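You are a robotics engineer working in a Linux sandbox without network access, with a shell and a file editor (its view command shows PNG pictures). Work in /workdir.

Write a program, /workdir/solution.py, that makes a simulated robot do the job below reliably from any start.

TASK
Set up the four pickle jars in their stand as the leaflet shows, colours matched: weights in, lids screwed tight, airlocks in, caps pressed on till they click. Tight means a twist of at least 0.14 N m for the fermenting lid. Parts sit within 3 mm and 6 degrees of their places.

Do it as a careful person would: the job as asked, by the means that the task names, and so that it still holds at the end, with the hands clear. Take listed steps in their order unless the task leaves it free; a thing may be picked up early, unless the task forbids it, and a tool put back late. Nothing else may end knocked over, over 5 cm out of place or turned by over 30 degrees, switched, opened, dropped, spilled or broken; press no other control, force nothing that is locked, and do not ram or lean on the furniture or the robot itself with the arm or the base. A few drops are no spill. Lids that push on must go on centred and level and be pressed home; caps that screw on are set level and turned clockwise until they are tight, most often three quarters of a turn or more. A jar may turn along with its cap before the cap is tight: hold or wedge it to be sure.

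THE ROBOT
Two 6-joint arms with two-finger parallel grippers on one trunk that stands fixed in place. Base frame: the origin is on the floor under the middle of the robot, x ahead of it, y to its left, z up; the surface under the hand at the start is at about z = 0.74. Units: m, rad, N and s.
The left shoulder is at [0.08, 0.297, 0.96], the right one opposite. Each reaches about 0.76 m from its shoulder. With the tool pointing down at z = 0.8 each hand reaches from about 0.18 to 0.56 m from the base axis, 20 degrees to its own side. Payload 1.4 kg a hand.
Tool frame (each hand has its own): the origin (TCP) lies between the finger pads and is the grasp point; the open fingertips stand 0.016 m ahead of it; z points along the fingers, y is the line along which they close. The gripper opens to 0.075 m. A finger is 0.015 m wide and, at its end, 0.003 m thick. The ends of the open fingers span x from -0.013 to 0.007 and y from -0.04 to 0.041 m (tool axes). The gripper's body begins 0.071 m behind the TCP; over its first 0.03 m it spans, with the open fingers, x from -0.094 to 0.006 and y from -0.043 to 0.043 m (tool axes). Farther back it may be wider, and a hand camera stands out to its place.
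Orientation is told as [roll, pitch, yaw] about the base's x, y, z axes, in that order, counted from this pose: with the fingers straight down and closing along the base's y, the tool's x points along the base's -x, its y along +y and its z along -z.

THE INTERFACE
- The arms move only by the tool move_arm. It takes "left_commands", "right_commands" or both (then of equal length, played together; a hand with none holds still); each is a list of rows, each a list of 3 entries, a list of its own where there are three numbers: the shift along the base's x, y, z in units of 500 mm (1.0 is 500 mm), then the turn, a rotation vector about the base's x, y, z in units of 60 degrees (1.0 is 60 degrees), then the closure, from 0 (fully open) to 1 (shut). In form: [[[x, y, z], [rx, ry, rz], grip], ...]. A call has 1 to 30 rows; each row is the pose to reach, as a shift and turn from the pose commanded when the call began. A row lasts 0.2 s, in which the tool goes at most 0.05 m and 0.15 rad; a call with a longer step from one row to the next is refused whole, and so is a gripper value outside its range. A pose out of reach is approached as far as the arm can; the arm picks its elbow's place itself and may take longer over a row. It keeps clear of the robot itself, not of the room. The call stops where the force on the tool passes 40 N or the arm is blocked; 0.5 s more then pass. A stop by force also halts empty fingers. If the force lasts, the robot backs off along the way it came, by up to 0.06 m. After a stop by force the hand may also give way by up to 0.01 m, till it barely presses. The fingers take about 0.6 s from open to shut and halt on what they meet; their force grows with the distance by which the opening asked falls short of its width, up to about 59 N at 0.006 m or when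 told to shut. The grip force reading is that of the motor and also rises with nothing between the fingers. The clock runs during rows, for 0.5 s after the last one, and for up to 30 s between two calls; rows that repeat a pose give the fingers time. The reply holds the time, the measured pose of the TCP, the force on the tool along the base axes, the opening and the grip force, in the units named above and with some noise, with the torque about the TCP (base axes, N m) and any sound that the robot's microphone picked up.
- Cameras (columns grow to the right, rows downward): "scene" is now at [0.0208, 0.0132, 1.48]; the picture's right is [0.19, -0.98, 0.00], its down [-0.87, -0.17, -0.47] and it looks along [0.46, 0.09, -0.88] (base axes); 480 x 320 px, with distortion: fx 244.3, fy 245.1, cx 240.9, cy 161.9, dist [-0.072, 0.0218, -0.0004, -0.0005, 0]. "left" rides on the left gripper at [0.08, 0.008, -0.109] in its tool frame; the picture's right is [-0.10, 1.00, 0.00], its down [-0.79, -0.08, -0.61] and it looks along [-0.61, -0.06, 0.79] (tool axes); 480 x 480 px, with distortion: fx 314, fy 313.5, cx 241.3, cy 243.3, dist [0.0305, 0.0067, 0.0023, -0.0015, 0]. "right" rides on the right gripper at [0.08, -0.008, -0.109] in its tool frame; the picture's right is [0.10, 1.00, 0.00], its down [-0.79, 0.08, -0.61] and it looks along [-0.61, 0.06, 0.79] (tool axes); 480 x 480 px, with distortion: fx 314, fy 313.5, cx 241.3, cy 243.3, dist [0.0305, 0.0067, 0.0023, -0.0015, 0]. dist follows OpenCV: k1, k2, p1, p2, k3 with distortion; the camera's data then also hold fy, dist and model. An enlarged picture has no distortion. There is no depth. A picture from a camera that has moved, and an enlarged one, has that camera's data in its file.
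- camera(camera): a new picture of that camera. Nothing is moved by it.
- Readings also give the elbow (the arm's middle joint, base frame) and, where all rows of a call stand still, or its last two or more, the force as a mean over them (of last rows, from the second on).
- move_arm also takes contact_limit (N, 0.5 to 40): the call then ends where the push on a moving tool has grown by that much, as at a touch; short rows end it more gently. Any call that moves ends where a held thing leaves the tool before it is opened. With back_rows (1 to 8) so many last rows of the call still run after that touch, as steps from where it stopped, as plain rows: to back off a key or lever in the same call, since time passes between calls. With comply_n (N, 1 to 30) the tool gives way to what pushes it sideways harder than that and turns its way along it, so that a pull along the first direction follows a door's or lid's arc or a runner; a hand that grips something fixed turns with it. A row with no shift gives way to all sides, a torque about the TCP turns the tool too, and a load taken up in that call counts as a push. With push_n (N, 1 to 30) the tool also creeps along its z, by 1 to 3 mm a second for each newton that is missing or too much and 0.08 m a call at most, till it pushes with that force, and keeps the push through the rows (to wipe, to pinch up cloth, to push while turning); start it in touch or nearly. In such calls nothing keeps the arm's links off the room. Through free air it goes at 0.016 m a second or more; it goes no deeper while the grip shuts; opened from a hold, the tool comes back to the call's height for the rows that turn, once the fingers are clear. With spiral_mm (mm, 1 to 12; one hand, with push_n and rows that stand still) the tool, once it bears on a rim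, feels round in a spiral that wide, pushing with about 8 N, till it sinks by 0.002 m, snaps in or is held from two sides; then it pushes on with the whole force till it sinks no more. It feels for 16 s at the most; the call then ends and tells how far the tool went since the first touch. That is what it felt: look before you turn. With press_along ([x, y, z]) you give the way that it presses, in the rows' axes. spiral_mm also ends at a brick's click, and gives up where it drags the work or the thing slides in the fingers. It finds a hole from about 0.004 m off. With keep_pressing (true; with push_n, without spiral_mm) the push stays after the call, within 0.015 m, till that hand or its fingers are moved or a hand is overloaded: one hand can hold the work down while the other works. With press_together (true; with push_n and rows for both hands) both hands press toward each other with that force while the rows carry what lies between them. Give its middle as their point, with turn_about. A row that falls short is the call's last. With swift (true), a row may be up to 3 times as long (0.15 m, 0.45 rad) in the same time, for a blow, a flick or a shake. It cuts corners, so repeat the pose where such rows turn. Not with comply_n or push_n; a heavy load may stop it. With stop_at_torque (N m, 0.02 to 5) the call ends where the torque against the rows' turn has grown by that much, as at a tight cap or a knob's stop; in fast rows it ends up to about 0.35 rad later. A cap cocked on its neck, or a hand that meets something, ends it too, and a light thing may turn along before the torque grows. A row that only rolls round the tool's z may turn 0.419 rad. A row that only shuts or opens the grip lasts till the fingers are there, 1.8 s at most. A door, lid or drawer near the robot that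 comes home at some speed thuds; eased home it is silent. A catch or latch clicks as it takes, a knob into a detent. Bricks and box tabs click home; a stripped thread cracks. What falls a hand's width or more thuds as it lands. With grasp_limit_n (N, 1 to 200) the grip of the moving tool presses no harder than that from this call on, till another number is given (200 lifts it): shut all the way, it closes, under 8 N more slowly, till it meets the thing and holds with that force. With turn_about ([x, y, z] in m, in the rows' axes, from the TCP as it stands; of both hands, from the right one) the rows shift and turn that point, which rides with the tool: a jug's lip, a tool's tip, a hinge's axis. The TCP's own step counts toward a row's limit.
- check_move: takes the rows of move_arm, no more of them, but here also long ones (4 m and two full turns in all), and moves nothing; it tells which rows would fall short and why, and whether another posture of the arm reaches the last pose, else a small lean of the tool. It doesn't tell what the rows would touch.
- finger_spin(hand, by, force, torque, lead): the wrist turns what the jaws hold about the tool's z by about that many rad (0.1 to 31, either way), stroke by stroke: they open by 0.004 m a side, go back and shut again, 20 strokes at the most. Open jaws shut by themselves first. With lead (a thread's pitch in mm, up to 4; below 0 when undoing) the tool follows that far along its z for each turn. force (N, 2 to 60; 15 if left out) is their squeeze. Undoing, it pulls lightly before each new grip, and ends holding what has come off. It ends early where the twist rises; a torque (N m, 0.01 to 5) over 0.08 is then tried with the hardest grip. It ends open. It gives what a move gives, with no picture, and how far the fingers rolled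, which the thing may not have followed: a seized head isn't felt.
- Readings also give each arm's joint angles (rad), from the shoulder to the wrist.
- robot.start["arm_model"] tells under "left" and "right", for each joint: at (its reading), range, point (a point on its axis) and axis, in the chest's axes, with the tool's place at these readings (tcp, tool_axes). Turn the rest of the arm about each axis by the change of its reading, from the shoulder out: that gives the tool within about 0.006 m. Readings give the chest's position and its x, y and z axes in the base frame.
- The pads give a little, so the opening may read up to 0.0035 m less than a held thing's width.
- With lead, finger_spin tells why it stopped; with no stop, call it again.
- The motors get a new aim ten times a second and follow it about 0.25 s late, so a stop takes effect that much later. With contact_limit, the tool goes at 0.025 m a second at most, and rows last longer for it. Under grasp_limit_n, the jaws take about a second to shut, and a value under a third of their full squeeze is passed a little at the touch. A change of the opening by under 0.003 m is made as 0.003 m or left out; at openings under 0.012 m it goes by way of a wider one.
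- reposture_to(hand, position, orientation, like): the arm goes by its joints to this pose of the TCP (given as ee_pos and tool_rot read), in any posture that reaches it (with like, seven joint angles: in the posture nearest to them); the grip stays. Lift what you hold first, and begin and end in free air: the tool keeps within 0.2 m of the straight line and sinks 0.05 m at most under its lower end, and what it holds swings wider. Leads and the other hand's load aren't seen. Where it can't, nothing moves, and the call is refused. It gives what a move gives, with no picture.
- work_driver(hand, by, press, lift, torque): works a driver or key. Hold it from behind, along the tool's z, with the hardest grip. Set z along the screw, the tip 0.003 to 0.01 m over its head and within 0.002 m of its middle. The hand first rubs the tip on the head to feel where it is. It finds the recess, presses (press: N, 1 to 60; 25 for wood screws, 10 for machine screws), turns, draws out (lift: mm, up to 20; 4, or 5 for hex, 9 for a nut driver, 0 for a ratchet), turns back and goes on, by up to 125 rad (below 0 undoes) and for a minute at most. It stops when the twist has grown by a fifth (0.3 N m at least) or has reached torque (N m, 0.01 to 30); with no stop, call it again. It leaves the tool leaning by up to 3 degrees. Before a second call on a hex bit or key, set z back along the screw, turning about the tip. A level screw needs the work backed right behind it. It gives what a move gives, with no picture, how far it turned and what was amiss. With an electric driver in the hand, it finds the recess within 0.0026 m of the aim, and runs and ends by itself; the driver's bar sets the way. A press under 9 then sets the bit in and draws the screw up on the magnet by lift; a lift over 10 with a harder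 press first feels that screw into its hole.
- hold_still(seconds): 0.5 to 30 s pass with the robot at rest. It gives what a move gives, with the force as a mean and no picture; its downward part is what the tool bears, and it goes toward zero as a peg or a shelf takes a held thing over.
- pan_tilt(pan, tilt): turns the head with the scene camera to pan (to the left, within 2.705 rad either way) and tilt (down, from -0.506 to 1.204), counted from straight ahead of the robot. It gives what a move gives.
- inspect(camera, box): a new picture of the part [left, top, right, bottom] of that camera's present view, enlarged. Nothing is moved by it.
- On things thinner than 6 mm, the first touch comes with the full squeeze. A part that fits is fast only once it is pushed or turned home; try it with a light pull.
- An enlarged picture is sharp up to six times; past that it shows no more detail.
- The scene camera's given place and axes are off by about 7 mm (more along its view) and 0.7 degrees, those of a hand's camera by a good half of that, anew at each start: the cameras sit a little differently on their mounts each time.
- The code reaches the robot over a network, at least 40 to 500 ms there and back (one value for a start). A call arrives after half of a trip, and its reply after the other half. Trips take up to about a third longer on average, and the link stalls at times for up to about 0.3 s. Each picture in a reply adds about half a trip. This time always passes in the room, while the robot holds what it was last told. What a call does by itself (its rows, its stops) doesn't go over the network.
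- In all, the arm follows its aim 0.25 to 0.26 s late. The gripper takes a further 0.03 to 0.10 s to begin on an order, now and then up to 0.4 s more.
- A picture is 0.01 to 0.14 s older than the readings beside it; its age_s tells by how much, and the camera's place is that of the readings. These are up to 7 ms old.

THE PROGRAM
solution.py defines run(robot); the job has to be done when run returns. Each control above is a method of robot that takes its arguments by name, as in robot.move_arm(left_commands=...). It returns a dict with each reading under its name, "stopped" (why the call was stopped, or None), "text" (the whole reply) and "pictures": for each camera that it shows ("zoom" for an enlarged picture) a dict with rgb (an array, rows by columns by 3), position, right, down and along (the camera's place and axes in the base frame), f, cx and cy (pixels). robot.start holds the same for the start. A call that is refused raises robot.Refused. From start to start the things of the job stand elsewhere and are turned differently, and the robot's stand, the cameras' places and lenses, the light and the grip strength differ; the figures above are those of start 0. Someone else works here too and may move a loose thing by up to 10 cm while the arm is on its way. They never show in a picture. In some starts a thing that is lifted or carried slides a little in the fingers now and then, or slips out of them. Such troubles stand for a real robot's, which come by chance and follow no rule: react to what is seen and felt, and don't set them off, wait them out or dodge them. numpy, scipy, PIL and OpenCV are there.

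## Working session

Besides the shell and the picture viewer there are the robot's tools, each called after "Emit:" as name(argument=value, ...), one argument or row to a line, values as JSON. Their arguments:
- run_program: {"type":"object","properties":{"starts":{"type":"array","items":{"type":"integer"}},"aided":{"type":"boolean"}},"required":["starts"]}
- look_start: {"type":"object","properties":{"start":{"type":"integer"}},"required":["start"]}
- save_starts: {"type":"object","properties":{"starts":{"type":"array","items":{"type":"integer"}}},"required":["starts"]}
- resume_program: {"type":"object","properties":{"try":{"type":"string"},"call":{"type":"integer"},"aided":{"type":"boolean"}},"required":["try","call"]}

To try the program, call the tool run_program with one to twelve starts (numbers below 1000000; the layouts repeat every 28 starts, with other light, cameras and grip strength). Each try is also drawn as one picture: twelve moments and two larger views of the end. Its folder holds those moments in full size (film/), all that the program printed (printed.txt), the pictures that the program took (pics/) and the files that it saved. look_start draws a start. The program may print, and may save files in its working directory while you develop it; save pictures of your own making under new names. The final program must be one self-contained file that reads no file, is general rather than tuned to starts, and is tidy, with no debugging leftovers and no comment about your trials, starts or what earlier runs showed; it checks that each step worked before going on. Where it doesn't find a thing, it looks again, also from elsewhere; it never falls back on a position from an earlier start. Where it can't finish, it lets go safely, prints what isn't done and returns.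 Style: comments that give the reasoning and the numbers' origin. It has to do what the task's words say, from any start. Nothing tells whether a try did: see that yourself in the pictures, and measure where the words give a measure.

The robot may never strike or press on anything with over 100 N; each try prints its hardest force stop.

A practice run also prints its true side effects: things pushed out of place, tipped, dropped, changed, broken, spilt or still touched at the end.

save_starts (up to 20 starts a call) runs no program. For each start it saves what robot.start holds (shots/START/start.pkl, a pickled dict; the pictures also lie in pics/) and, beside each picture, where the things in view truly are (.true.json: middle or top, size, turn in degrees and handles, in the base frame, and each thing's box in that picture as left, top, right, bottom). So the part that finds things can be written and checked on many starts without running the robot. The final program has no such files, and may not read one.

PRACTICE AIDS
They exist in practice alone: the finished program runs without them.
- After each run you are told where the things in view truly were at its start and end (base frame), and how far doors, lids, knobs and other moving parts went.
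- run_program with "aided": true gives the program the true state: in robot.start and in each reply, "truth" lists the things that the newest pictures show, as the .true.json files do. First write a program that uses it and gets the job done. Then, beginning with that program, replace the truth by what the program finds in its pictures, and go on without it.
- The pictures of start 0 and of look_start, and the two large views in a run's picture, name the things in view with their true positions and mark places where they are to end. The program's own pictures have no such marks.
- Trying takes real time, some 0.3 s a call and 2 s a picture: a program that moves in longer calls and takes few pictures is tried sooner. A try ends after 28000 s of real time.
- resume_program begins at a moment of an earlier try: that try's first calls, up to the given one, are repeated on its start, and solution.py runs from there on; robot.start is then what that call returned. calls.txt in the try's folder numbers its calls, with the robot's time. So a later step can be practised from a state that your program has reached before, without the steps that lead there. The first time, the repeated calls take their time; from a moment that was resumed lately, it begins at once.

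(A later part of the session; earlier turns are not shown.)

```bash
cd /workdir; cat src/a_base.py src/b_shapes.py src/c_vision.py src/d_model.py
```

```text
import collections
import copy
import functools
import itertools

import cv2
import numpy as np
from scipy.spatial.transform import Rotation

TABLE_Z = 0.74
UP = np.array([0.0, 0.0, 1.0])
EYE = np.eye(3)
DEG = np.pi / 180
COLOURS = ("green", "red", "yellow", "purple")  # the stand's labels, in their order
TOOL_DOWN = np.diag([-1.0, 1.0, -1.0])  # the tool's axes at roll = pitch = yaw = 0


def rot(vector):
    return Rotation.from_rotvec(vector).as_matrix()


def rotvec(matrix):
    return Rotation.from_matrix(matrix).as_rotvec()


def norm(vector):
    return float(np.linalg.norm(vector))


def unit(vectors):
    return vectors / (np.linalg.norm(vectors, axis=-1, keepdims=True) + 1e-12)


def skew(v):
    return np.array([[0, -v[2], v[1]], [v[2], 0, -v[0]], [-v[1], v[0], 0.0]])


def swing(a, b):
    """The smallest turn (a rotation vector) that takes direction a to direction b."""
    axis = np.cross(a, b)
    return unit(axis) * np.arctan2(norm(axis), a @ b)


class Pose:
    """A rigid frame: origin p and axes R (in columns)."""

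    def __init__(self, p=(0, 0, 0), R=EYE):
        self.p, self.R = np.array(p, float), np.array(R, float)

    def __matmul__(self, other):
        return Pose(self.p + self.R @ other.p, self.R @ other.R)

    def __call__(self, points):
        return np.asarray(points) @ self.R.T + self.p

    @property
    def z(self):
        return self.R[:, 2]

    def inv(self):
        return Pose(-self.R.T @ self.p, self.R.T)

    def moved(self, shift, turn=None):
        """Shifted, and turned about its own origin; both in the outer frame's axes."""
        return Pose(self.p + shift, self.R if turn is None else rot(turn) @ self.R)

    def nudged(self, twist):
        return self.moved(twist[:3], twist[3:])

    def twist_to(self, other):
        return np.r_[other.p - self.p, rotvec(other.R @ self.R.T)]

    def turned_about(self, point, turn):
        R = rot(turn)
        return Pose(point + R @ (self.p - point), R @ self.R)


# ------------------------------------------------------------------------------------------------
# What the things look like. Sizes are measured in enlarged pictures; a thing's frame has its
# origin in the middle of its foot and z along its axis.
# ------------------------------------------------------------------------------------------------

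PAINT = {"green": (48, 158, 72), "red": (215, 40, 40), "yellow": (245, 215, 70),
         "purple": (120, 50, 190), "orange": (245, 140, 55), "table": (100, 140, 185),
         "wood": (230, 175, 110), "clay": (228, 208, 178), "black": (38, 38, 42),
         "white": (235, 238, 240), "ring": (45, 85, 150), "wall": (225, 228, 230)}
PICKLE = {"green": (190, 212, 150), "red": (225, 170, 178), "yellow": (228, 155, 85),
          "purple": (130, 58, 105)}
SHADE = 0.68  # walls look about this much darker than tops

HEIGHT = {"jar": 0.095, "weight": 0.023, "lid": 0.026, "airlock": 0.074, "cap": 0.013}
RADIUS = {"jar": 0.028, "weight": 0.0215, "lid": 0.030, "airlock": 0.015, "cap": 0.018}

STAND_LOW, STAND_HIGH = np.array([-0.185, -0.056, 0.003]), np.array([0.185, 0.042, 0.0261])
POCKET_X = dict(zip(COLOURS, (-0.135, -0.045, 0.045, 0.135)))
POCKET_R = 0.0291
LABEL_Y, LABEL_HALF = -0.0435, (0.027, 0.008)


@functools.lru_cache(None)
def solids(kind, colour):
    """A round thing as cone frusta: (lower radius, upper radius, lower z, upper z, wall colour,
    end colour or None for a sleeve, how much it hides)."""
    def bevelled(r, z0, z1, paint):
        paint = np.array(paint, float)
        return [(r, r, z0, z1 - 0.0008, SHADE * paint, paint, 1), (r, r - 0.0008, z1 - 0.0008, z1, paint, paint, 1)]

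    if kind == "jar":  # the glass hardly shows; the pickles and the band do
        pickle = np.array(PICKLE[colour], float)
        return [(0.0245, 0.0249, 0.0015, 0.0697, 0.5 * pickle + (15, 35, 40), pickle, 1),
                (0.0281, 0.0281, 0.0298, 0.0536, 0.8 * np.array(PAINT[colour]), None, 1)]
    if kind == "weight":
        clay = np.array(PAINT["clay"], float)
        return [(0.0216, 0.0216, 0.001, 0.0085, SHADE * clay, clay, 1)] + bevelled(0.007, 0.0085, 0.023, clay)
    if kind == "lid":
        return bevelled(0.030, 0.0, 0.016, PAINT[colour]) + bevelled(0.0102, 0.016, 0.026, PAINT["black"])
    if kind == "cap":
        return bevelled(0.018, 0.0003, 0.0129, PAINT["orange"])
    white = np.array(PAINT["white"], float)  # an airlock: stem, inner bell, blue ring, clear shell
    return [(0.0044, 0.0044, 0.0004, 0.0116, 0.65 * white, 0.65 * white, 1),
            (0.0095, 0.0095, 0.032, 0.060, 0.85 * white, white, 1),
            (0.015, 0.015, 0.0444, 0.0457, np.array(PAINT["ring"], float), None, 1),
            (0.009, 0.0149, 0.0116, 0.0234, 0.9 * white, None, 0.35),
            (0.0149, 0.0148, 0.0234, 0.0736, 0.9 * white, white, 0.35)]


def outline(kind, colour, eye, spacing):
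    """Points, tangents (own frame) along all that may show as an edge from eye."""
    points, tangents, tags = [], [], []

    def line(a, b, tag):
        a, b = np.array(a, float), np.array(b, float)
        n = max(1, round(norm(b - a) / spacing))
        points.append(a + (np.arange(n)[:, None] + 0.5) / n * (b - a))
        tangents.append(np.tile(unit(b - a), (n, 1)))
        tags.append(np.tile(tag, (n, 1)))

    def ring(x, r, z, tag):
        n = max(8, round(2 * np.pi * r / spacing))
        c, s = np.cos(np.arange(n) * 2 * np.pi / n), np.sin(np.arange(n) * 2 * np.pi / n)
        points.append(np.c_[x + r * c, r * s, np.full(n, z)])
        tangents.append(np.c_[-s, c, np.zeros(n)])
        tags.append(np.tile(tag, (n, 1)))

    def rectangle(x0, y0, x1, y1, z, tag):
        corners = [(x0, y0, z), (x1, y0, z), (x1, y1, z), (x0, y1, z)]
        for i in range(4):
            line(corners[i - 1], corners[i], (tag, i))

    if kind == "stand":
        top = STAND_HIGH[2]
        rectangle(*STAND_LOW[:2], *STAND_HIGH[:2], top, 0)
        for x in POCKET_X.values():
            rectangle(x - LABEL_HALF[0], LABEL_Y - LABEL_HALF[1], x + LABEL_HALF[0], LABEL_Y + LABEL_HALF[1], top, 1)
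            ring(x, POCKET_R, top, (2, 0))
    else:
        for i, (r0, r1, z0, z1, *_) in enumerate(solids(kind, colour)):
            ring(0, r0, z0, (i, 0))
            ring(0, r1, z1, (i, 1))
            # A wall's silhouette lies where the plane through the eye touches it.
            reach = (r0 + (r1 - r0) * (eye[2] - z0) / (z1 - z0)) / (norm(eye[:2]) + 1e-9)
            if abs(reach) < 1 and z1 - z0 > 0.003:
                for a in np.arctan2(eye[1], eye[0]) + np.array([-1, 1]) * np.arccos(reach):
                    line((r0 * np.cos(a), r0 * np.sin(a), z0), (r1 * np.cos(a), r1 * np.sin(a), z1), (i, 2))
    return np.vstack(points), np.vstack(tangents), np.vstack(tags)


def hit_frustum(o, d, r0, r1, z0, z1, closed):
    """Distances at which the rays o + t d first meet a frustum, and whether at an end."""
    k = (r1 - r0) / (z1 - z0)
    rho = r0 + k * (o[2] - z0)
    a = d[:, 0] ** 2 + d[:, 1] ** 2 - (k * d[:, 2]) ** 2
    b = o[0] * d[:, 0] + o[1] * d[:, 1] - k * d[:, 2] * rho
    disc = b * b - a * (o[0] ** 2 + o[1] ** 2 - rho ** 2)
    t = (-b - np.sqrt(np.abs(disc))) / (a + 1e-15)
    z = o[2] + t * d[:, 2]
    t = np.where((disc > 0) & (t > 0) & (z >= z0) & (z <= z1), t, np.inf)
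    at_end = np.zeros(len(d), bool)
    if closed and not z0 < o[2] < z1:
        r, z = (r1, z1) if o[2] > z1 else (r0, z0)
        te = (z - o[2]) / (d[:, 2] + 1e-15)
        at_end = (te > 0) & ((o[0] + te * d[:, 0]) ** 2 + (o[1] + te * d[:, 1]) ** 2 < r * r)
        t = np.where(at_end, te, t)
    return t, at_end


def hit_box(o, d, low, high):
    t0, t1 = (low - o) / (d + 1e-15), (high - o) / (d + 1e-15)
    enter, leave = np.minimum(t0, t1).max(1), np.maximum(t0, t1).min(1)
    return np.where((enter < leave) & (enter > 0), enter, np.inf)


def stand_colours(points):
    colours = np.tile(np.array(PAINT["wood"], float), (len(points), 1))
    on_top = points[:, 2] > STAND_HIGH[2] - 1e-6
    for colour, x in POCKET_X.items():
        label = (np.abs(points[:, 0] - x) < LABEL_HALF[0]) & (np.abs(points[:, 1] - LABEL_Y) < LABEL_HALF[1])
        colours[label & on_top] = PAINT[colour]
        colours[np.hypot(points[:, 0] - x, points[:, 1]) < POCKET_R] *= 0.8
    colours[~on_top] *= SHADE
    return colours


def cast(eye, rays, scene, behind=PAINT["table"]):
    """Distance and colour of what each ray meets. scene: a list of (kind, colour, pose)."""
    depth = np.full(len(rays), np.inf)
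    seen = np.zeros((len(rays), 3)) + behind
    veils = []
    for kind, colour, pose in scene:
        o, d = (eye - pose.p) @ pose.R, rays @ pose.R
        if kind == "stand":
            t = hit_box(o, d, STAND_LOW, STAND_HIGH)
            near = t < depth
            depth[near], seen[near] = t[near], stand_colours(o + t[near, None] * d[near])
            continue
        middle = UP * HEIGHT[kind] / 2 - o
        if (middle @ middle - (d @ middle) ** 2).min() > RADIUS[kind] ** 2 + HEIGHT[kind] ** 2 / 4:
            continue
        for r0, r1, z0, z1, wall, end, hides in solids(kind, colour):
            t, at_end = hit_frustum(o, d, r0, r1, z0, z1, end is not None)
            paint = np.where(at_end[:, None], wall if end is None else end, wall)
            if hides < 1:
                veils.append((t, paint, hides))
            else:
                near = t < depth
                depth[near], seen[near] = t[near], paint[near]
    for t, paint, hides in veils:
        near = t < depth - 2e-4
        seen[near] += hides * (paint[near] - seen[near])
    return depth, seen


# ------------------------------------------------------------------------------------------------
# Fitting those shapes to the edges in a picture.
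# ------------------------------------------------------------------------------------------------

# Brightness, red - green and yellow - blue. Brightness counts less, since shadows change it.
OPPONENT = np.array([[0.3, 0.3, 0.3], [0.7, -0.7, 0.0], [0.4, 0.4, -0.8]], np.float32)


class Picture:
    """An enlarged (hence undistorted) picture. pose: the camera, with x right, y down, z ahead."""

    def __init__(self, data):
        self.rgb = np.ascontiguousarray(data["rgb"][..., :3])
        self.f, self.centre = data["f"], np.array([data["cx"], data["cy"]])
        axes = np.c_[data["right"], data["down"], data["along"]]
        self.told = self.pose = Pose(data["position"], Rotation.from_matrix(axes).as_matrix())
        self.size = np.array(self.rgb.shape[1::-1])
        self.hidden = np.zeros(self.rgb.shape[:2], np.uint8)  # where the robot is in the way
        self.blurred, self.backdrop = {}, None

    def project(self, points):
        local = (np.asarray(points) - self.pose.p) @ self.pose.R
        return self.centre + self.f * local[..., :2] / np.maximum(local[..., 2:], 1e-3)

    def rays(self, pixels):
        flat = (np.asarray(pixels, float) - self.centre) / self.f
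        return unit(np.concatenate([flat, np.ones_like(flat[..., :1])], -1) @ self.pose.R.T)

    def on_plane(self, pixels, z):
        rays = self.rays(pixels)
        return self.pose.p + rays * ((z - self.pose.p[2]) / np.minimum(rays[..., 2:], -1e-3))

    def floor(self):
        """For each pixel, the point of the table's plane that lies behind it."""
        return self.on_plane(np.stack(np.meshgrid(*map(np.arange, self.size)), -1), TABLE_Z)

    def shows(self, pixels, margin=3):
        inside = ((pixels > margin) & (pixels < self.size - 1 - margin)).all(-1)
        at = np.clip(pixels, 0, self.size - 1).astype(int)
        return inside & (self.hidden[at[..., 1], at[..., 0]] == 0)

    def hide(self, points):
        """Mark the convex hull of these points as hidden."""
        points = points[(points - self.pose.p) @ self.pose.z > 0.015]
        if len(points) > 2:
            hull = cv2.convexHull(np.clip(self.project(points), -9000, 9000).astype(np.int32))
            cv2.fillConvexPoly(self.hidden, hull, 1)

    def sample(self, pixels, blur):
        if blur not in self.blurred:
            self.blurred[blur] = cv2.GaussianBlur(self.rgb.astype(np.float32) @ OPPONENT.T, (0, 0), blur)
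        return cv2.remap(self.blurred[blur], pixels.astype(np.float32), None, cv2.INTER_LINEAR,
                         borderMode=cv2.BORDER_REPLICATE)


class Edges:
    """The edges of one thing that a picture should show, each with its expected change of colour."""

    def __init__(self, picture, kind, colour, pose, others, count=70):
        self.picture = picture
        eye = picture.pose.p
        distance = norm(pose.p - eye)
        spacing = 0.005 if kind == "stand" else 2 * np.pi * RADIUS[kind] / count
        spacing = max(spacing, 2.0 * distance / picture.f)
        points, tangents, tags = outline(kind, colour, pose.inv()(eye), spacing)
        world = pose(points)
        pixels = picture.project(world)
        along = picture.project(world + 1e-3 * tangents @ pose.R.T) - pixels
        normals = unit(along)[:, ::-1] * [1, -1]
        # Rays just either side of each point tell whether it is an edge, and of which colours.
        scene = [(kind, colour, pose)] + others
        step = normals * 1e-4 * picture.f / distance
        sides = np.vstack([pixels + step, pixels - step])
        behind = np.tile(picture.backdrop(picture.on_plane(pixels, TABLE_Z)), (2, 1))
        depth, seen = cast(eye, picture.rays(sides), scene, behind)
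        n = len(points)
        change = (seen[:n] - seen[n:]) @ OPPONENT.T
        size = np.linalg.norm(change, axis=1)
        free = np.maximum(depth[:n], depth[n:]) > np.linalg.norm(world - eye, axis=1) - 0.0015
        edge = free & (size > 12) & ((world - eye) @ picture.pose.z > 0.03)
        keep = edge & picture.shows(pixels)
        self.in_view = keep.sum() / max(edge.sum(), 1)
        self.points, self.tangents, self.tags = points[keep], tangents[keep], tags[keep]
        self.change, self.size = unit(change[keep]), size[keep]
        self.normals, self.pixels = normals[keep], pixels[keep]

    def __len__(self):
        return len(self.points)

    def strength(self, difference):
        """How well differences of colour (edges by places by 3) agree with the expected ones."""
        part = np.einsum("ijk,ik->ij", difference, self.change)
        cosine = part / (np.linalg.norm(difference, axis=2) + 1e-6)
        return np.maximum(part, 0) * np.clip((cosine - 0.3) / 0.5, 0, 1)

    def search(self, radius):
        """The shift (pixels, within radius) at which the picture suits these edges best; its score."""
        stride = int(np.clip(round(radius / 10), 1, 3))
        steps = np.arange(-int(radius / stride), int(radius / stride) + 1) * stride
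        shifts = np.stack(np.meshgrid(steps, steps), -1).reshape(-1, 2)
        shifts = shifts[np.hypot(*shifts.T) <= radius]
        at = self.pixels[:, None] + shifts
        across = self.normals[:, None] * (0.8 + stride)
        blur = 0.4 + 0.5 * stride
        strength = self.strength(self.picture.sample(at + across, blur) - self.picture.sample(at - across, blur))
        weight = np.sqrt(self.size)
        score = weight @ np.minimum(strength / (0.4 * self.size[:, None]), 1) / weight.sum()
        best = np.argmax(score)
        return shifts[best].astype(float), float(score[best])

    def measure(self, pose, span):
        """For each edge: its offset along its normal (pixels), a weight, and the change of that
        offset with a twist of the thing."""
        picture = self.picture
        world = pose(self.points)
        pixels = picture.project(world)
        offsets = np.arange(-span - 1.5, span + 1.6, 0.5)
        at = pixels[:, None] + offsets[:, None] * self.normals[:, None]
        profile = picture.sample(at, 0.8)
        strength = self.strength(profile[:, 4:] - profile[:, :-4])
        offsets = offsets[2:-2]
        middle = strength[:, 1:-1]
        peaks = np.where((middle >= strength[:, :-2]) & (middle > strength[:, 2:]), middle, 0)
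        best = np.argmax(peaks * np.exp(-0.5 * (offsets[1:-1] / span) ** 2), 1)
        row = np.arange(len(self))
        a, b, c = (strength[row, best + i] for i in range(3))
        offset = offsets[best + 1] + 0.25 * (a - c) / np.minimum(a - 2 * b + c, -1e-6)
        peak = peaks[row, best]
        weight = np.clip((peak - 0.04 * self.size - 1.5) / 15, 0, 1) * picture.shows(pixels)
        local = (world - picture.pose.p) @ picture.pose.R
        slope = np.c_[self.normals, -(self.normals * local[:, :2]).sum(1) / local[:, 2]]
        slope = slope * (picture.f / local[:, 2:]) @ picture.pose.R.T
        return np.where(weight > 0, offset, 0), weight, np.c_[slope, np.cross(world - pose.p, slope)]


class Fit:
    """A thing's pose as a picture shows it. prior: the covariance of a twist from the guess."""

    def __init__(self, picture, kind, colour, guess, others, prior, radius):
        self.pose, self.score, self.support, self.count = guess, 0.0, 0.0, 0
        self.information, self.pull = np.zeros((6, 6)), np.zeros(6)
        edges = Edges(picture, kind, colour, guess, others)
        self.in_view = edges.in_view
        if len(edges) < 12:
            return
        firmness = np.linalg.inv(prior + 1e-12 * np.eye(6))
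        shift, self.score = edges.search(radius)
        slopes = edges.measure(guess, 1)[2]
        self.step(guess, firmness, edges.normals @ shift, np.full(len(edges), 0.2), slopes)
        coarse = max(3.0, 0.002 * picture.f / norm(guess.p - picture.pose.p))
        for i, span in enumerate((1.5 * coarse, coarse, coarse, 2.5, 2.0, 2.0)):
            if i in (0, 3):
                edges = Edges(picture, kind, colour, self.pose, others)
                if len(edges) < 12:
                    return
            offset, weight, slopes = edges.measure(self.pose, span)
            robust = weight / (1 + (offset / (0.4 * span)) ** 2)
            self.step(guess, firmness, offset, robust, slopes)
        self.edges, self.offset, self.weight = edges, offset, weight
        self.count, self.in_view = len(edges), edges.in_view
        self.score = edges.search(1.5)[1]
        self.support = float(np.mean((weight > 0.15) & (np.abs(offset) < 1.2)))

    def step(self, guess, firmness, offset, weight, slopes):
        self.information = slopes.T @ (slopes * weight[:, None])
        pull = slopes.T @ (offset * weight)
        twist = np.linalg.solve(self.information + firmness, pull - firmness @ guess.twist_to(self.pose))
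        self.pose = self.pose.nudged(twist)
        self.pull = pull - self.information @ twist


# ------------------------------------------------------------------------------------------------
# The arm's geometry. Lengths and ranges are those of robot.start["arm_model"], without its idle
# third joint: shoulder yaw, shoulder pitch, elbow, wrist pitch, wrist yaw, roll.
# ------------------------------------------------------------------------------------------------

SIDE = {"left": -1, "right": 1}
SHOULDER_AHEAD, UPPER_ARM, FOREARM, WRIST_DROP = 0.02, 0.264, np.array([0.245, 0, 0.06]), 0.074
WRIST_IN_TOOL = np.array([-0.044, 0, -0.1663])
# The ends of travel (the elbow is stretched at 0.24 rad), and the bounds that plans keep to.
END_LOW, END_HIGH = np.array([-2.55, -1.52, 0.28, -1.52, 0.05, -2.04]), np.array([2.55, 2.04, 3.04, 1.525, 3.09, 2.04])
JOINT_LOW, JOINT_HIGH = END_LOW + 0.14, END_HIGH - [0.14, 0.1, 0.14, 0.04, 0.14, 0.1]
MASSES = np.array([1.25, 0.6, 0.75, 0.6])  # kg, lumped at elbow, wrist pitch, wrist yaw and hand
FULL_WIDTH = 0.075
FINGERTIP = np.array([0.0055, 0.00135, 0.016])  # its y counts from the finger's inner face
# A finger's sloping edge (z, x), from a picture of the hand's side; its other edge is straight.
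FINGER_EDGE = ((0.016, -0.005), (0.008, -0.013), (0.0, -0.021), (-0.01, -0.031), (-0.02, -0.041), (-0.033, -0.059), (-0.046, -0.092))


def about(axis, angle):
    """A turn about the x, y or z axis (0, 1, 2)."""
    R = np.eye(3)
    i, j = (axis + 1) % 3, (axis + 2) % 3
    R[i, i] = R[j, j] = np.cos(angle)
    R[j, i] = np.sin(angle)
    R[i, j] = -R[j, i]
    return R


def yaw_axis(hand):
    return np.array([0.06, -0.3 * SIDE[hand], 0.96])


class Posture:
    """Where the joints and the tool are at these joint angles."""

    def __init__(self, hand, q):
        self.q, s = q, SIDE[hand]
        yawed = about(2, s * q[0])
        upper = yawed @ about(1, q[1])
        fore = upper @ about(1, q[2] - np.pi / 2)
        pitched = fore @ about(1, q[3] - np.pi / 2)
        swung = pitched @ about(0, -s * (q[4] - np.pi / 2))
        self.points = np.cumsum([yaw_axis(hand), yawed[:, 0] * SHOULDER_AHEAD, upper[:, 2] * UPPER_ARM,
                                 fore @ FOREARM, -pitched[:, 2] * WRIST_DROP, np.zeros(3)], axis=0)
        self.axes = np.array([s * UP] + [yawed[:, 1]] * 3 + [-s * pitched[:, 0], -s * swung[:, 2]])
        R = swung @ about(2, -s * q[5]) @ TOOL_DOWN
        self.tool = Pose(self.points[5] - R @ WRIST_IN_TOOL, R)

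    def slopes(self, point):
        """The twist at a point of the tool for a radian of each joint (in columns)."""
        return np.vstack([np.cross(self.axes, point - self.points).T, self.axes.T])

    def gravity(self, load):
        """Gravity's torque about each joint, with a load (N) at the TCP."""
        places = np.vstack([self.points[2:5], (self.points[5] + self.tool.p) / 2, self.tool.p])
        beyond = np.arange(6)[:, None] <= np.array([1, 2, 3, 5, 5])
        levers = ((places - self.points[:, None]) * (beyond * np.r_[9.81 * MASSES, load])[..., None]).sum(1)
        return self.axes[:, 1] * levers[:, 0] - self.axes[:, 0] * levers[:, 1]


def joints_for(hand, tool):
    """The joint angles, elbow up, that give this pose; a pose too far away stretches the elbow."""
    s = SIDE[hand]
    wrist = tool(WRIST_IN_TOOL) - yaw_axis(hand)
    yaw = np.arctan2(wrist[1], wrist[0])
    R = about(2, -yaw) @ tool.R
    sway, pitch = np.arcsin(np.clip(R[1, 2], -1, 1)), np.arctan2(-R[0, 2], -R[2, 2])
    out = np.hypot(*wrist[:2]) - SHOULDER_AHEAD + WRIST_DROP * np.sin(pitch)
    up = wrist[2] + WRIST_DROP * np.cos(pitch)
    fore = norm(FOREARM)
    bend = np.arccos(np.clip((out ** 2 + up ** 2 - UPPER_ARM ** 2 - fore ** 2) / (2 * UPPER_ARM * fore), -1, 1))
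    shoulder = np.arctan2(out, up) - np.arctan2(fore * np.sin(bend), UPPER_ARM + fore * np.cos(bend))
    elbow = bend + np.arctan2(FOREARM[2], FOREARM[0])
    rest = about(0, -sway) @ about(1, -pitch) @ R @ TOOL_DOWN
    return np.array([s * yaw, shoulder, elbow, pitch + np.pi - shoulder - elbow, np.pi / 2 - s * sway,
                     -s * np.arctan2(rest[1, 0], rest[0, 0])])


def leaning(heading, tilt):
    """Tool axes with the fingers closing level, and leaning by tilt from straight down toward heading."""
    return about(2, heading) @ about(1, -tilt) @ TOOL_DOWN


def lattice(xs, ys, zs):
    return np.array(list(itertools.product(xs, ys, zs)), float)


def finger_points(width, side, margin=0.0):
    """Points along the edges of one finger, a wedge that grows from its tip, in the tool's frame."""
    rings = []
    for z, back in FINGER_EDGE:
        xs = np.linspace(back - margin, 0.007 + margin, 2 + int(-back / 0.018))
        ys = width / 2 + np.array([-margin, 0.003 + 0.33 * (0.016 - z) + margin])
        rings.append(lattice(xs, side * ys, [z + margin]))
    return np.vstack(rings)


# The gripper's body, the camera and its stalk, as points on their hulls, from the same picture.
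BODY = np.vstack([lattice(np.linspace(-0.096, 0.007, 6), np.linspace(-0.063, 0.063, 7), [-0.056]),
                  lattice(np.linspace(-0.096, 0.007, 4), (-0.04, 0, 0.04), [-0.085])])
CAMERA = np.array([(x, y, z) for x, z in ((0.068, -0.122), (0.084, -0.105), (0.1, -0.119), (0.084, -0.135)) for y in (-0.02, 0.02)])
BRACKET = lattice((-0.015, 0.005, 0.025, 0.045), (-0.012, 0.012), (-0.115, -0.127))
LINK_RADIUS = 0.045
PLATE = lattice((0.1, 0.17), (-0.38, 0.38), (0.83, 0.853))  # the front of the plate that carries the arms
```

```bash
cd /workdir; cat src/e_world.py src/g_control.py
```

```text
# ------------------------------------------------------------------------------------------------
# One Kalman filter holds all that is uncertain: the cameras' mounts, how each arm truly differs
# from its readings, and where each thing is, on the table or in a hand.
# ------------------------------------------------------------------------------------------------

def carried(slopes, offset):
    """Twists of a rigid body (in columns), told at a point that lies offset from the former one."""
    return np.vstack([slopes[:3] - skew(offset) @ slopes[3:], slopes[3:]])


def both(R):
    return np.kron(np.eye(2), R)


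def spread(across, up, tilt, spin=0.0):
    return np.diag(np.square([across, across, up, tilt, tilt, spin]))


class Belief:
    SIZE = 6 + 2 * 30 + 21 * 6  # the head, two arms, the stand and twenty parts

    def __init__(self):
        self.parts, self.used, self.cov = [], 0, np.zeros((self.SIZE, self.SIZE))

    def add(self, part, sigmas):
        slot = slice(self.used, self.used + len(sigmas))
        self.cov[slot, slot] = np.diag(np.square(sigmas))
        self.parts.append(part)
        self.used = slot.stop
        return slot

    def slopes(self, slot, block):
        slopes = np.zeros((len(block), self.SIZE))
        slopes[:, slot] = block
        return slopes

    def fade(self, slot, keep, fresh):
        """Keep that share of each of these errors, and add this covariance."""
        self.cov[slot] *= np.reshape(keep, (-1, 1))
        self.cov[:, slot] *= keep
        self.cov[slot, slot] += fresh

    def define(self, slot, slopes, fresh):
        """These errors are from now on slopes @ errors, plus new ones of this covariance."""
        rows = slopes @ self.cov
        self.cov[slot], self.cov[:, slot] = rows, rows.T
        self.cov[slot, slot] = rows @ slopes.T + fresh

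    def update(self, slopes, information, pull):
        """Take in a measurement of slopes @ errors; pull is information @ what was measured."""
        cross = self.cov @ slopes.T
        gain = cross @ np.linalg.inv(np.eye(len(pull)) + information @ slopes @ cross)
        change = gain @ pull
        self.cov -= gain @ information @ cross.T
        self.cov = (self.cov + self.cov.T) / 2
        for part in self.parts:
            part.correct(change[part.slot])


class Head:
    """The scene camera. The head stays still, so its error is one twist."""
    hand = "scene"

    def __init__(self, belief, data):
        self.belief, self.pose = belief, Picture(data).told
        self.f, self.centre, self.bend = data["f"], np.array([data["cx"], data["cy"]]), data["dist"][:2]
        self.size = np.array(data["rgb"].shape[1::-1])
        self.slot = belief.add(self, [0.008] * 3 + [0.8 * DEG] * 3)
        self.gain = np.ones(3)

    def correct(self, change):
        self.pose = self.pose.nudged(change)

    def view(self):
        return self.pose, self.belief.slopes(self.slot, np.eye(6))

    def box(self, point, zoom):
        """The part of the plain, distorted picture that lies round a point."""
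        local = self.pose.inv()(point)
        flat = local[:2] / local[2]
        pixel = self.centre + self.f * flat * np.polyval([self.bend[1], self.bend[0], 1], flat @ flat)
        half = self.size / (2 * zoom)
        pixel = np.clip(pixel, half, self.size - half)
        return [int(v) for v in np.r_[pixel - half, pixel + half]]


class Thing:
    """local is its pose in the frame of its parent: the base, the hand that holds it, or what it is seated on."""

    def __init__(self, belief, kind, colour=None):
        self.belief, self.kind, self.colour = belief, kind, colour
        self.slot = belief.add(self, np.zeros(6))
        self.local = self.parent = None  # local is None while the thing is not found
        self.seat, self.fast = None, False  # the colour of its place once it is there; screwed or clicked home
        self.turned = 0.0  # how far it has been screwed on

    def __str__(self):
        return " ".join(filter(None, (self.colour, self.kind)))

    def correct(self, change):
        if self.local is not None:
            self.local = self.local.nudged(change)

    @property
    def holder(self):
        return self.parent if isinstance(self.parent, ArmModel) else None

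    @property
    def pose(self):
        return self.local if self.parent is None else self.parent.pose @ self.local

    @property
    def middle(self):
        return self.pose(UP * HEIGHT.get(self.kind, 0.0) / 2)

    def frame(self):
        """Its pose, and how that changes with the errors."""
        if self.parent is None:
            return self.local, self.belief.slopes(self.slot, np.eye(6))
        origin, slopes = self.parent.frame()
        pose = origin @ self.local
        return pose, carried(slopes, pose.p - origin.p) + self.belief.slopes(self.slot, both(origin.R))

    def put(self, pose, doubt, parent=None):
        """It is now at this pose; doubt is the covariance against its parent. Both in the base frame."""
        self.parent, self.local = parent, pose if parent is None else parent.pose.inv() @ pose
        self.loosen(doubt, 0.0)

    def leave(self, pose, doubt):
        """It is let go on the table at this pose, and keeps the errors of the hand that held it."""
        origin, slopes = self.parent.frame()
        self.parent, self.local = None, pose
        self.belief.define(self.slot, carried(slopes, pose.p - origin.p), doubt)

    def forget(self):
        self.local, self.parent, self.seat, self.fast = None, None, None, False

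    def loosen(self, doubt, keep=1.0):
        axes = np.eye(6) if self.parent is None else both(self.parent.pose.R)
        self.belief.fade(self.slot, keep, axes.T @ doubt @ axes)

    def freedom(self):
        """The covariance of the ways in which it can have shifted since it was last seen."""
        if self.parent is None:
            return sliding(self.kind, self.local, 0.003)
        return spread(0.003, 0.003, 2 * DEG) if self.holder else spread(0.0007, 0.0003, 0.3 * DEG)


def is_lying(pose):
    return abs(pose.z[2]) < 0.7


def sliding(kind, pose, shift):
    """The covariance of a thing that rests on the table; turning shows only on long ones."""
    turns = kind == "stand" or is_lying(pose)
    return spread(shift, 1e-4, 0.1 * DEG, turns * shift / (0.2 if kind == "stand" else 0.03))


class ArmModel:
    """Where a hand truly is. errors: a twist of the arm's base, each joint's offset, its give under
    torque, and a play that is new whenever that joint has moved. Spreads are from calibration."""
    PLAY = np.array([0.12, 0.07, 0.07, 0.1, 0.1, 0.1]) * DEG

    def __init__(self, belief, hand, reading):
        self.belief, self.hand, self.load, self.gain = belief, hand, 0.0, np.ones(3)
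        self.errors, self.tips = np.zeros(24), []
        self.errors[4] = -1.0 * DEG
        self.errors[12:18] = np.array([0, 0.04, 0.08, 0.3, 0.15, 0.15]) * DEG
        sigmas = np.r_[0.012, 0.005, 0.005, np.array([0.4, 0.5, 0.4, 0.6, 0.6, 0.6, 2.8, 2.8, 2.8]) * DEG,
                       0.6 * self.errors[12:18], self.PLAY, [0.004] * 3, [0.4 * DEG] * 3]
        self.slot = belief.add(self, sigmas)
        self.q = joints_for(hand, self.read_pose(reading))
        self.mount = self.read_pose(reading).inv() @ Picture(reading["pictures"][hand]).told
        self.read(reading)

    def read_pose(self, reading):
        R = Rotation.from_euler("xyz", reading[self.hand + "_tool_rot"]).as_matrix()
        return Pose(reading[self.hand + "_ee_pos"], R @ TOOL_DOWN)

    def read(self, reading):
        q = joints_for(self.hand, self.read_pose(reading))
        keep = np.exp(-np.maximum(np.abs(q - self.q) - 0.001, 0) / 0.03)
        self.errors[18:] *= keep
        start = self.slot.start
        self.belief.fade(slice(start + 18, start + 24), keep, np.diag((1 - keep ** 2) * self.PLAY ** 2))
        self.q, self.width = q, reading[self.hand + "_width"]
        self.force, self.torque = (np.array(reading[self.hand + key]) for key in ("_ft_force", "_ft_torque"))
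        self.correct(np.zeros(30))

    def correct(self, change):
        self.errors += change[:24]
        self.mount = self.mount.nudged(change[24:])
        self.base = Pose().turned_about(yaw_axis(self.hand), self.errors[3:6]).moved(self.errors[:3])
        self.posture = Posture(self.hand, self.q + self.deflection(self.q))
        self.tool = self.base @ self.posture.tool

    @property
    def pose(self):
        return self.tool

    def deflection(self, q):
        return self.errors[6:12] + self.errors[12:18] * Posture(self.hand, q).gravity(self.load) + self.errors[18:]

    def joints(self, tool):
        """The readings at which the tool truly has this pose."""
        q = joints_for(self.hand, self.base.inv() @ tool)
        return q - self.deflection(q)

    def posture_for(self, tool, slack):
        """The arm's posture with the tool at this pose, or None if a joint is over slack beyond its bounds."""
        q = joints_for(self.hand, self.base.inv() @ tool)
        read = q - self.errors[6:12]
        if q[2] > JOINT_LOW[2] - slack and (read > JOINT_LOW - slack).all() and (read < JOINT_HIGH + slack).all():
            return Posture(self.hand, q)
        return None

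    def frame(self):
        joint = both(self.base.R) @ self.posture.slopes(self.posture.tool.p)
        block = np.c_[carried(np.eye(6), self.tool.p - yaw_axis(self.hand)), joint,
                      joint * self.posture.gravity(self.load), joint, np.zeros((6, 6))]
        return self.tool, self.belief.slopes(self.slot, block)

    def mount_slopes(self, block):
        return self.belief.slopes(slice(self.slot.stop - 6, self.slot.stop), block)

    def view(self):
        tool, slopes = self.frame()
        eye = tool @ self.mount
        return eye, carried(slopes, eye.p - tool.p) + self.mount_slopes(both(tool.R))

    def hulls(self, with_links):
        """Convex parts that may hide things from a camera."""
        parts = [self.tool(finger_points(self.width, side, 0.002)) for side in (1, -1)] + [self.tool(BODY)]
        if with_links:
            ball = LINK_RADIUS * unit(lattice(*[(-1, 0, 1)] * 3))
            joints = np.vstack([self.base(self.posture.points[1:5]), self.tool([-0.044, 0, -0.1])])
            parts += [self.tool(CAMERA), self.tool(BRACKET)]
            parts += [np.vstack([a + ball, b + ball]) for a, b in zip(joints, joints[1:])]
        return parts

    def fingertips(self):
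        return self.tool(FINGERTIP * [[1, 1, 1], [1, -1, 1]] + np.outer([1, -1], [0, self.width / 2, 0]))

    def find_fingertips(self, picture):
        """Pixels of the ends of the two dark fingers, or None."""
        grey = cv2.GaussianBlur(picture.rgb.max(2).astype(np.float32), (0, 0), 0.7)
        steps = np.arange(-0.014, 0.014, 1e-4)
        found = []
        for tip in self.fingertips():
            end, back = picture.project([tip, tip - 0.03 * self.tool.z])
            along = unit(end - back) * picture.f / ((tip - picture.pose.p) @ picture.pose.z)
            at = end + steps[:, None, None] * along + steps[:, None] * along[::-1] * [1, -1]
            patch = cv2.remap(grey, at.astype(np.float32), None, cv2.INTER_LINEAR)
            dark, light = np.percentile(patch[:30], 15), np.median(patch[-60:])
            labels = cv2.connectedComponents((patch < (dark + light) / 2).astype(np.uint8))[1]
            if light < 1.4 * dark or not labels[0].any():
                return None
            rows, columns = np.nonzero(labels == np.bincount(labels[0][labels[0] > 0]).argmax())
            last = rows > rows.max() - 15
            found.append(at[rows[last], columns[last]].mean(0))
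        return np.array(found)

    def calibrate_mount(self, picture):
        """The open fingertips tie the camera to the fingers, once three pictures agree on where they show."""
        pixels = self.find_fingertips(picture) if self.tips is not None and self.width > 0.0735 else None
        if pixels is None:
            return
        self.tips.append(pixels)
        alike = [each for each in self.tips if np.abs(each - pixels).max() < 1.2]
        if len(alike) < 3:
            return
        self.tips = None
        for _ in range(2):  # twice, since the first correction is too large to be linear
            eye = picture.pose = self.view()[0]
            tips = self.fingertips()
            expected = picture.project(tips)
            block = np.zeros((4, 6))
            for i, twist in enumerate(1e-4 * both(self.tool.R).T):
                picture.pose = eye.nudged(twist)
                block[:, i] = (picture.project(tips) - expected).ravel() / 1e-4
            self.belief.update(self.mount_slopes(block), np.eye(4), (np.mean(alike, axis=0) - expected).ravel())


# ------------------------------------------------------------------------------------------------
# Moving an arm. Its joints are soft springs with friction, so each command is the wanted angle,
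# plus the lag that friction will cause, plus the wind-up that gives a wanted force.
# ------------------------------------------------------------------------------------------------

STIFFNESS = np.array([80.0, 80, 80, 10, 10, 10])  # N m per rad, from pressing on the table
LAG, LAG_PER_TORQUE = np.array([3, 2.5, 1.5, 5, 3, 2.5]) * 1e-3, 1.1e-3  # rad, and rad per N m that the joint bears
SCATTER = np.array([1.5, 3, 4, 4, 2, 2]) * 1e-3  # rad: how exactly a joint stops, once it slips
MOST_STRAY = 0.13  # m between command and tool; the robot calls the arm blocked from about 0.15
SUBSETS = [list(some) for count in range(1, 7) for some in itertools.combinations(range(6), count)]


class Mishap(Exception):
    """A step did not go as planned; the job looks again and goes on from what it finds."""


class NoWay(Mishap):
    """There is no free way to a pose; nothing has moved."""


class Arm(ArmModel):
    def __init__(self, world, hand, reading):
        super().__init__(world.belief, hand, reading)
        self.world, self.aim, self.aim_known = world, self.read_pose(reading), True
        self.command, self.closure, self.push, self.sounds = self.q, 0.0, 0.0, ""
        self.held = self.grasp = None
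        self.point = np.zeros(3)  # where, in the tool's frame, loads and pushes act
        self.slant = 0.0  # how far a push may lean away from the wrist: newtons outward for each one down
        self.way = np.zeros(6)  # from -1 to 1: which way each joint is leaning on its friction
        self.friction = np.ones(6)  # of each joint, against the usual

    def send(self, commands, **options):
        """Play these joint commands, a row each, with more rows where a step would be too long."""
        poses, last = [], self.aim
        for command in commands:
            step = last.twist_to(Posture(self.hand, command).tool)
            parts = int(max(norm(step[:3]) / 0.042, norm(step[3:]) / 0.13)) + 1
            poses += [last.nudged(step * (i + 1) / parts) for i in range(parts)]
            last = poses[-1]
        self.command = commands[-1]
        for first in range(0, len(poses), 30):
            twists = [self.aim.twist_to(pose) for pose in poses[first:first + 30]]
            rows = [[list(twist[:3] / 0.5), list(twist[3:] / (60 * DEG)), self.closure] for twist in twists]
            reply = self.world.robot.move_arm(**{self.hand + "_commands": rows}, **options)
            self.world.read(reply)
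            self.aim = self.aim.nudged(twists[-1])
            self.sounds += str(reply.get("heard", ""))
            if reply["stopped"] or "out of reach" in reply["text"]:
                trace("STOP", reply["stopped"], self.width, self.force)
                self.aim, self.command, self.aim_known = self.read_pose(reply), self.q, False
                self.way[:] = self.push = self.slant = 0.0
                raise Mishap(f"the {self.hand} arm was stopped: {reply['stopped'] or 'out of reach'}")

    def wind_up(self, q, push):
        """What the joints need beyond q to bear the load, and to push down with so many newtons."""
        posture = Posture(self.hand, q)
        point = posture.tool(self.point)
        lever = point - posture.points[3]
        outward = unit(lever * [1, 1, 0]) * min(self.slant, norm(lever[:2]) / max(-lever[2], 0.01))
        return (self.load * UP + push * (outward - UP)) @ posture.slopes(point)[:3] / STIFFNESS

    def most_push(self):
        """Beyond this push the command lies so far off the tool that the arm counts as blocked."""
        stray = Posture(self.hand, self.q + self.wind_up(self.q, 20.0)).tool.p - Posture(self.hand, self.q).tool.p
        return 20.0 * MOST_STRAY / norm(stray)

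    def drive(self, path, push=0.0, free=True):
        """Go through these joint readings. In free air, where the arm ends tells its friction."""
        commands, last = [], self.q
        for q, force in zip(path, np.broadcast_to(push, len(path))):
            self.way = np.clip(self.way + (q - last) / 0.002, -1, 1)
            lag = LAG + LAG_PER_TORQUE * np.abs(Posture(self.hand, q).gravity(self.load))
            commands.append(np.clip(q + self.way * self.friction * lag + self.wind_up(q, force), END_LOW, END_HIGH))
            last, self.push = q, force
        record("from", self.hand, self.q, np.array(path), np.array(commands), self.load, push, free)
        self.send(commands + commands[-1:])
        self.slant *= self.push > 0
        record("to", self.hand, self.q, self.force, self.torque, self.way.copy())
        if free:
            short = np.clip((last - self.q) * np.trunc(self.way) / lag, -1, 1)
            self.friction = np.clip(self.friction + 0.1 * short, 0.5, 2.0)
        trace("  drive", self.hand, len(path), "short", np.round((last - self.q) * 1e3), "xyz", np.round((Posture(self.hand, last).tool.p - Posture(self.hand, self.q).tool.p) * 1e3, 1), "F", self.force, self.torque, "w", self.width, self.sounds)

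    def follow(self, tools, **options):
        self.drive([self.joints(tool) for tool in tools], **options)

    def paced(self, tools, most):
        """Near full stretch a short step of the tool is a long one of the elbow, and the joints lag unevenly.
        So poses are put in between where shoulder or elbow would turn by over most (rad) in a row."""
        steps = []
        for a, b in zip([self.tool] + tools, tools):
            count = 1 + int(min(5, np.abs(self.joints(b) - self.joints(a))[1:3].max() / most))
            steps += [a.nudged(a.twist_to(b) * (i + 1) / count) for i in range(count)]
        return steps

    def glide(self, goal, pace=0.012, **options):
        """A short, straight move of the tool, slower at both ends."""
        twist = self.tool.twist_to(goal)
        parts = eased(max(norm(twist[:3]) / pace, norm(twist[3:]) / 0.08))
        self.follow(self.paced([self.tool.nudged(twist * part) for part in parts], 5 * pace), **options)

    def shift(self, by, **options):
        self.glide(self.tool.moved(by), **options)

    def settle(self, local, goal, across, upright=0.002):
        """Bring a frame that rides with the tool (local) to goal, within across (m) sideways.

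        A joint that slips stops a little anywhere, so only those are moved that gain more than they add."""
        scale = 1 / np.array([across, across, upright, DEG, DEG, 3 * DEG])
        for _ in range(6):
            now = self.tool @ local
            error = scale * now.twist_to(goal)
            if norm(error) < 1.3:
                break
            slopes = scale[:, None] * self.posture.slopes(self.base.inv()(now.p))
            best, least = None, error @ error
            for some in SUBSETS:
                step = np.zeros(6)
                step[some] = np.linalg.lstsq(slopes[:, some], error, rcond=None)[0]
                cost = norm(error - slopes @ step) ** 2 + norm(slopes[:, some] * SCATTER[some]) ** 2 + step @ step / 0.05 ** 2
                if cost < least:
                    best, least = step, cost
            if best is None:
                break
            self.way = np.sign(best)
            self.drive([self.q + best])
        trace("  settled", np.round((self.tool @ local).twist_to(goal) * ([1e3] * 3 + [57] * 3), 1))

    def press(self, force):
        """Push straight down from where the tool is with so many newtons, changing by about 3 N a row."""
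        self.way[:] = 0
        rows = 1 + int(abs(force - self.push) / 3)
        self.drive([self.q] * rows, push=np.linspace(self.push, force, rows + 1)[1:], free=False)

    def sink(self, force):
        """Push down until the tool goes no deeper; going down uses the wind-up, so it is renewed."""
        for _ in range(5):
            height = self.tool.p[2]
            self.press(force)
            if height - self.tool.p[2] < 0.001:
                break

    def open_to(self, width):
        self.closure = float(np.clip(1 - width / FULL_WIDTH, 0, 1))
        self.send([self.command] * 3)

    def grip(self, force):
        self.closure = 1.0
        self.send([self.command] * 7, grasp_limit_n=force)

    def heard_click(self):
        return "snap" in self.sounds or "click" in self.sounds

    def find_aim(self):
        """After a stop, the commanded pose is known only roughly; a move by joints sets it anew."""
        if not self.aim_known:
            self.aim = Posture(self.hand, self.q).tool
            angles = Rotation.from_matrix(self.aim.R @ TOOL_DOWN).as_euler("xyz")
            self.world.read(self.world.robot.reposture_to(hand=self.hand, position=list(self.aim.p), orientation=list(angles)))
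            self.aim_known = True


def eased(steps):
    """Shares of a way, about that many, closer together at both ends."""
    count = int(np.ceil(steps * 1.3 + 0.5))
    part = np.arange(1, count + 1) / count
    return part - 0.6 * np.sin(2 * np.pi * part) / (2 * np.pi) * (count > 2)
```

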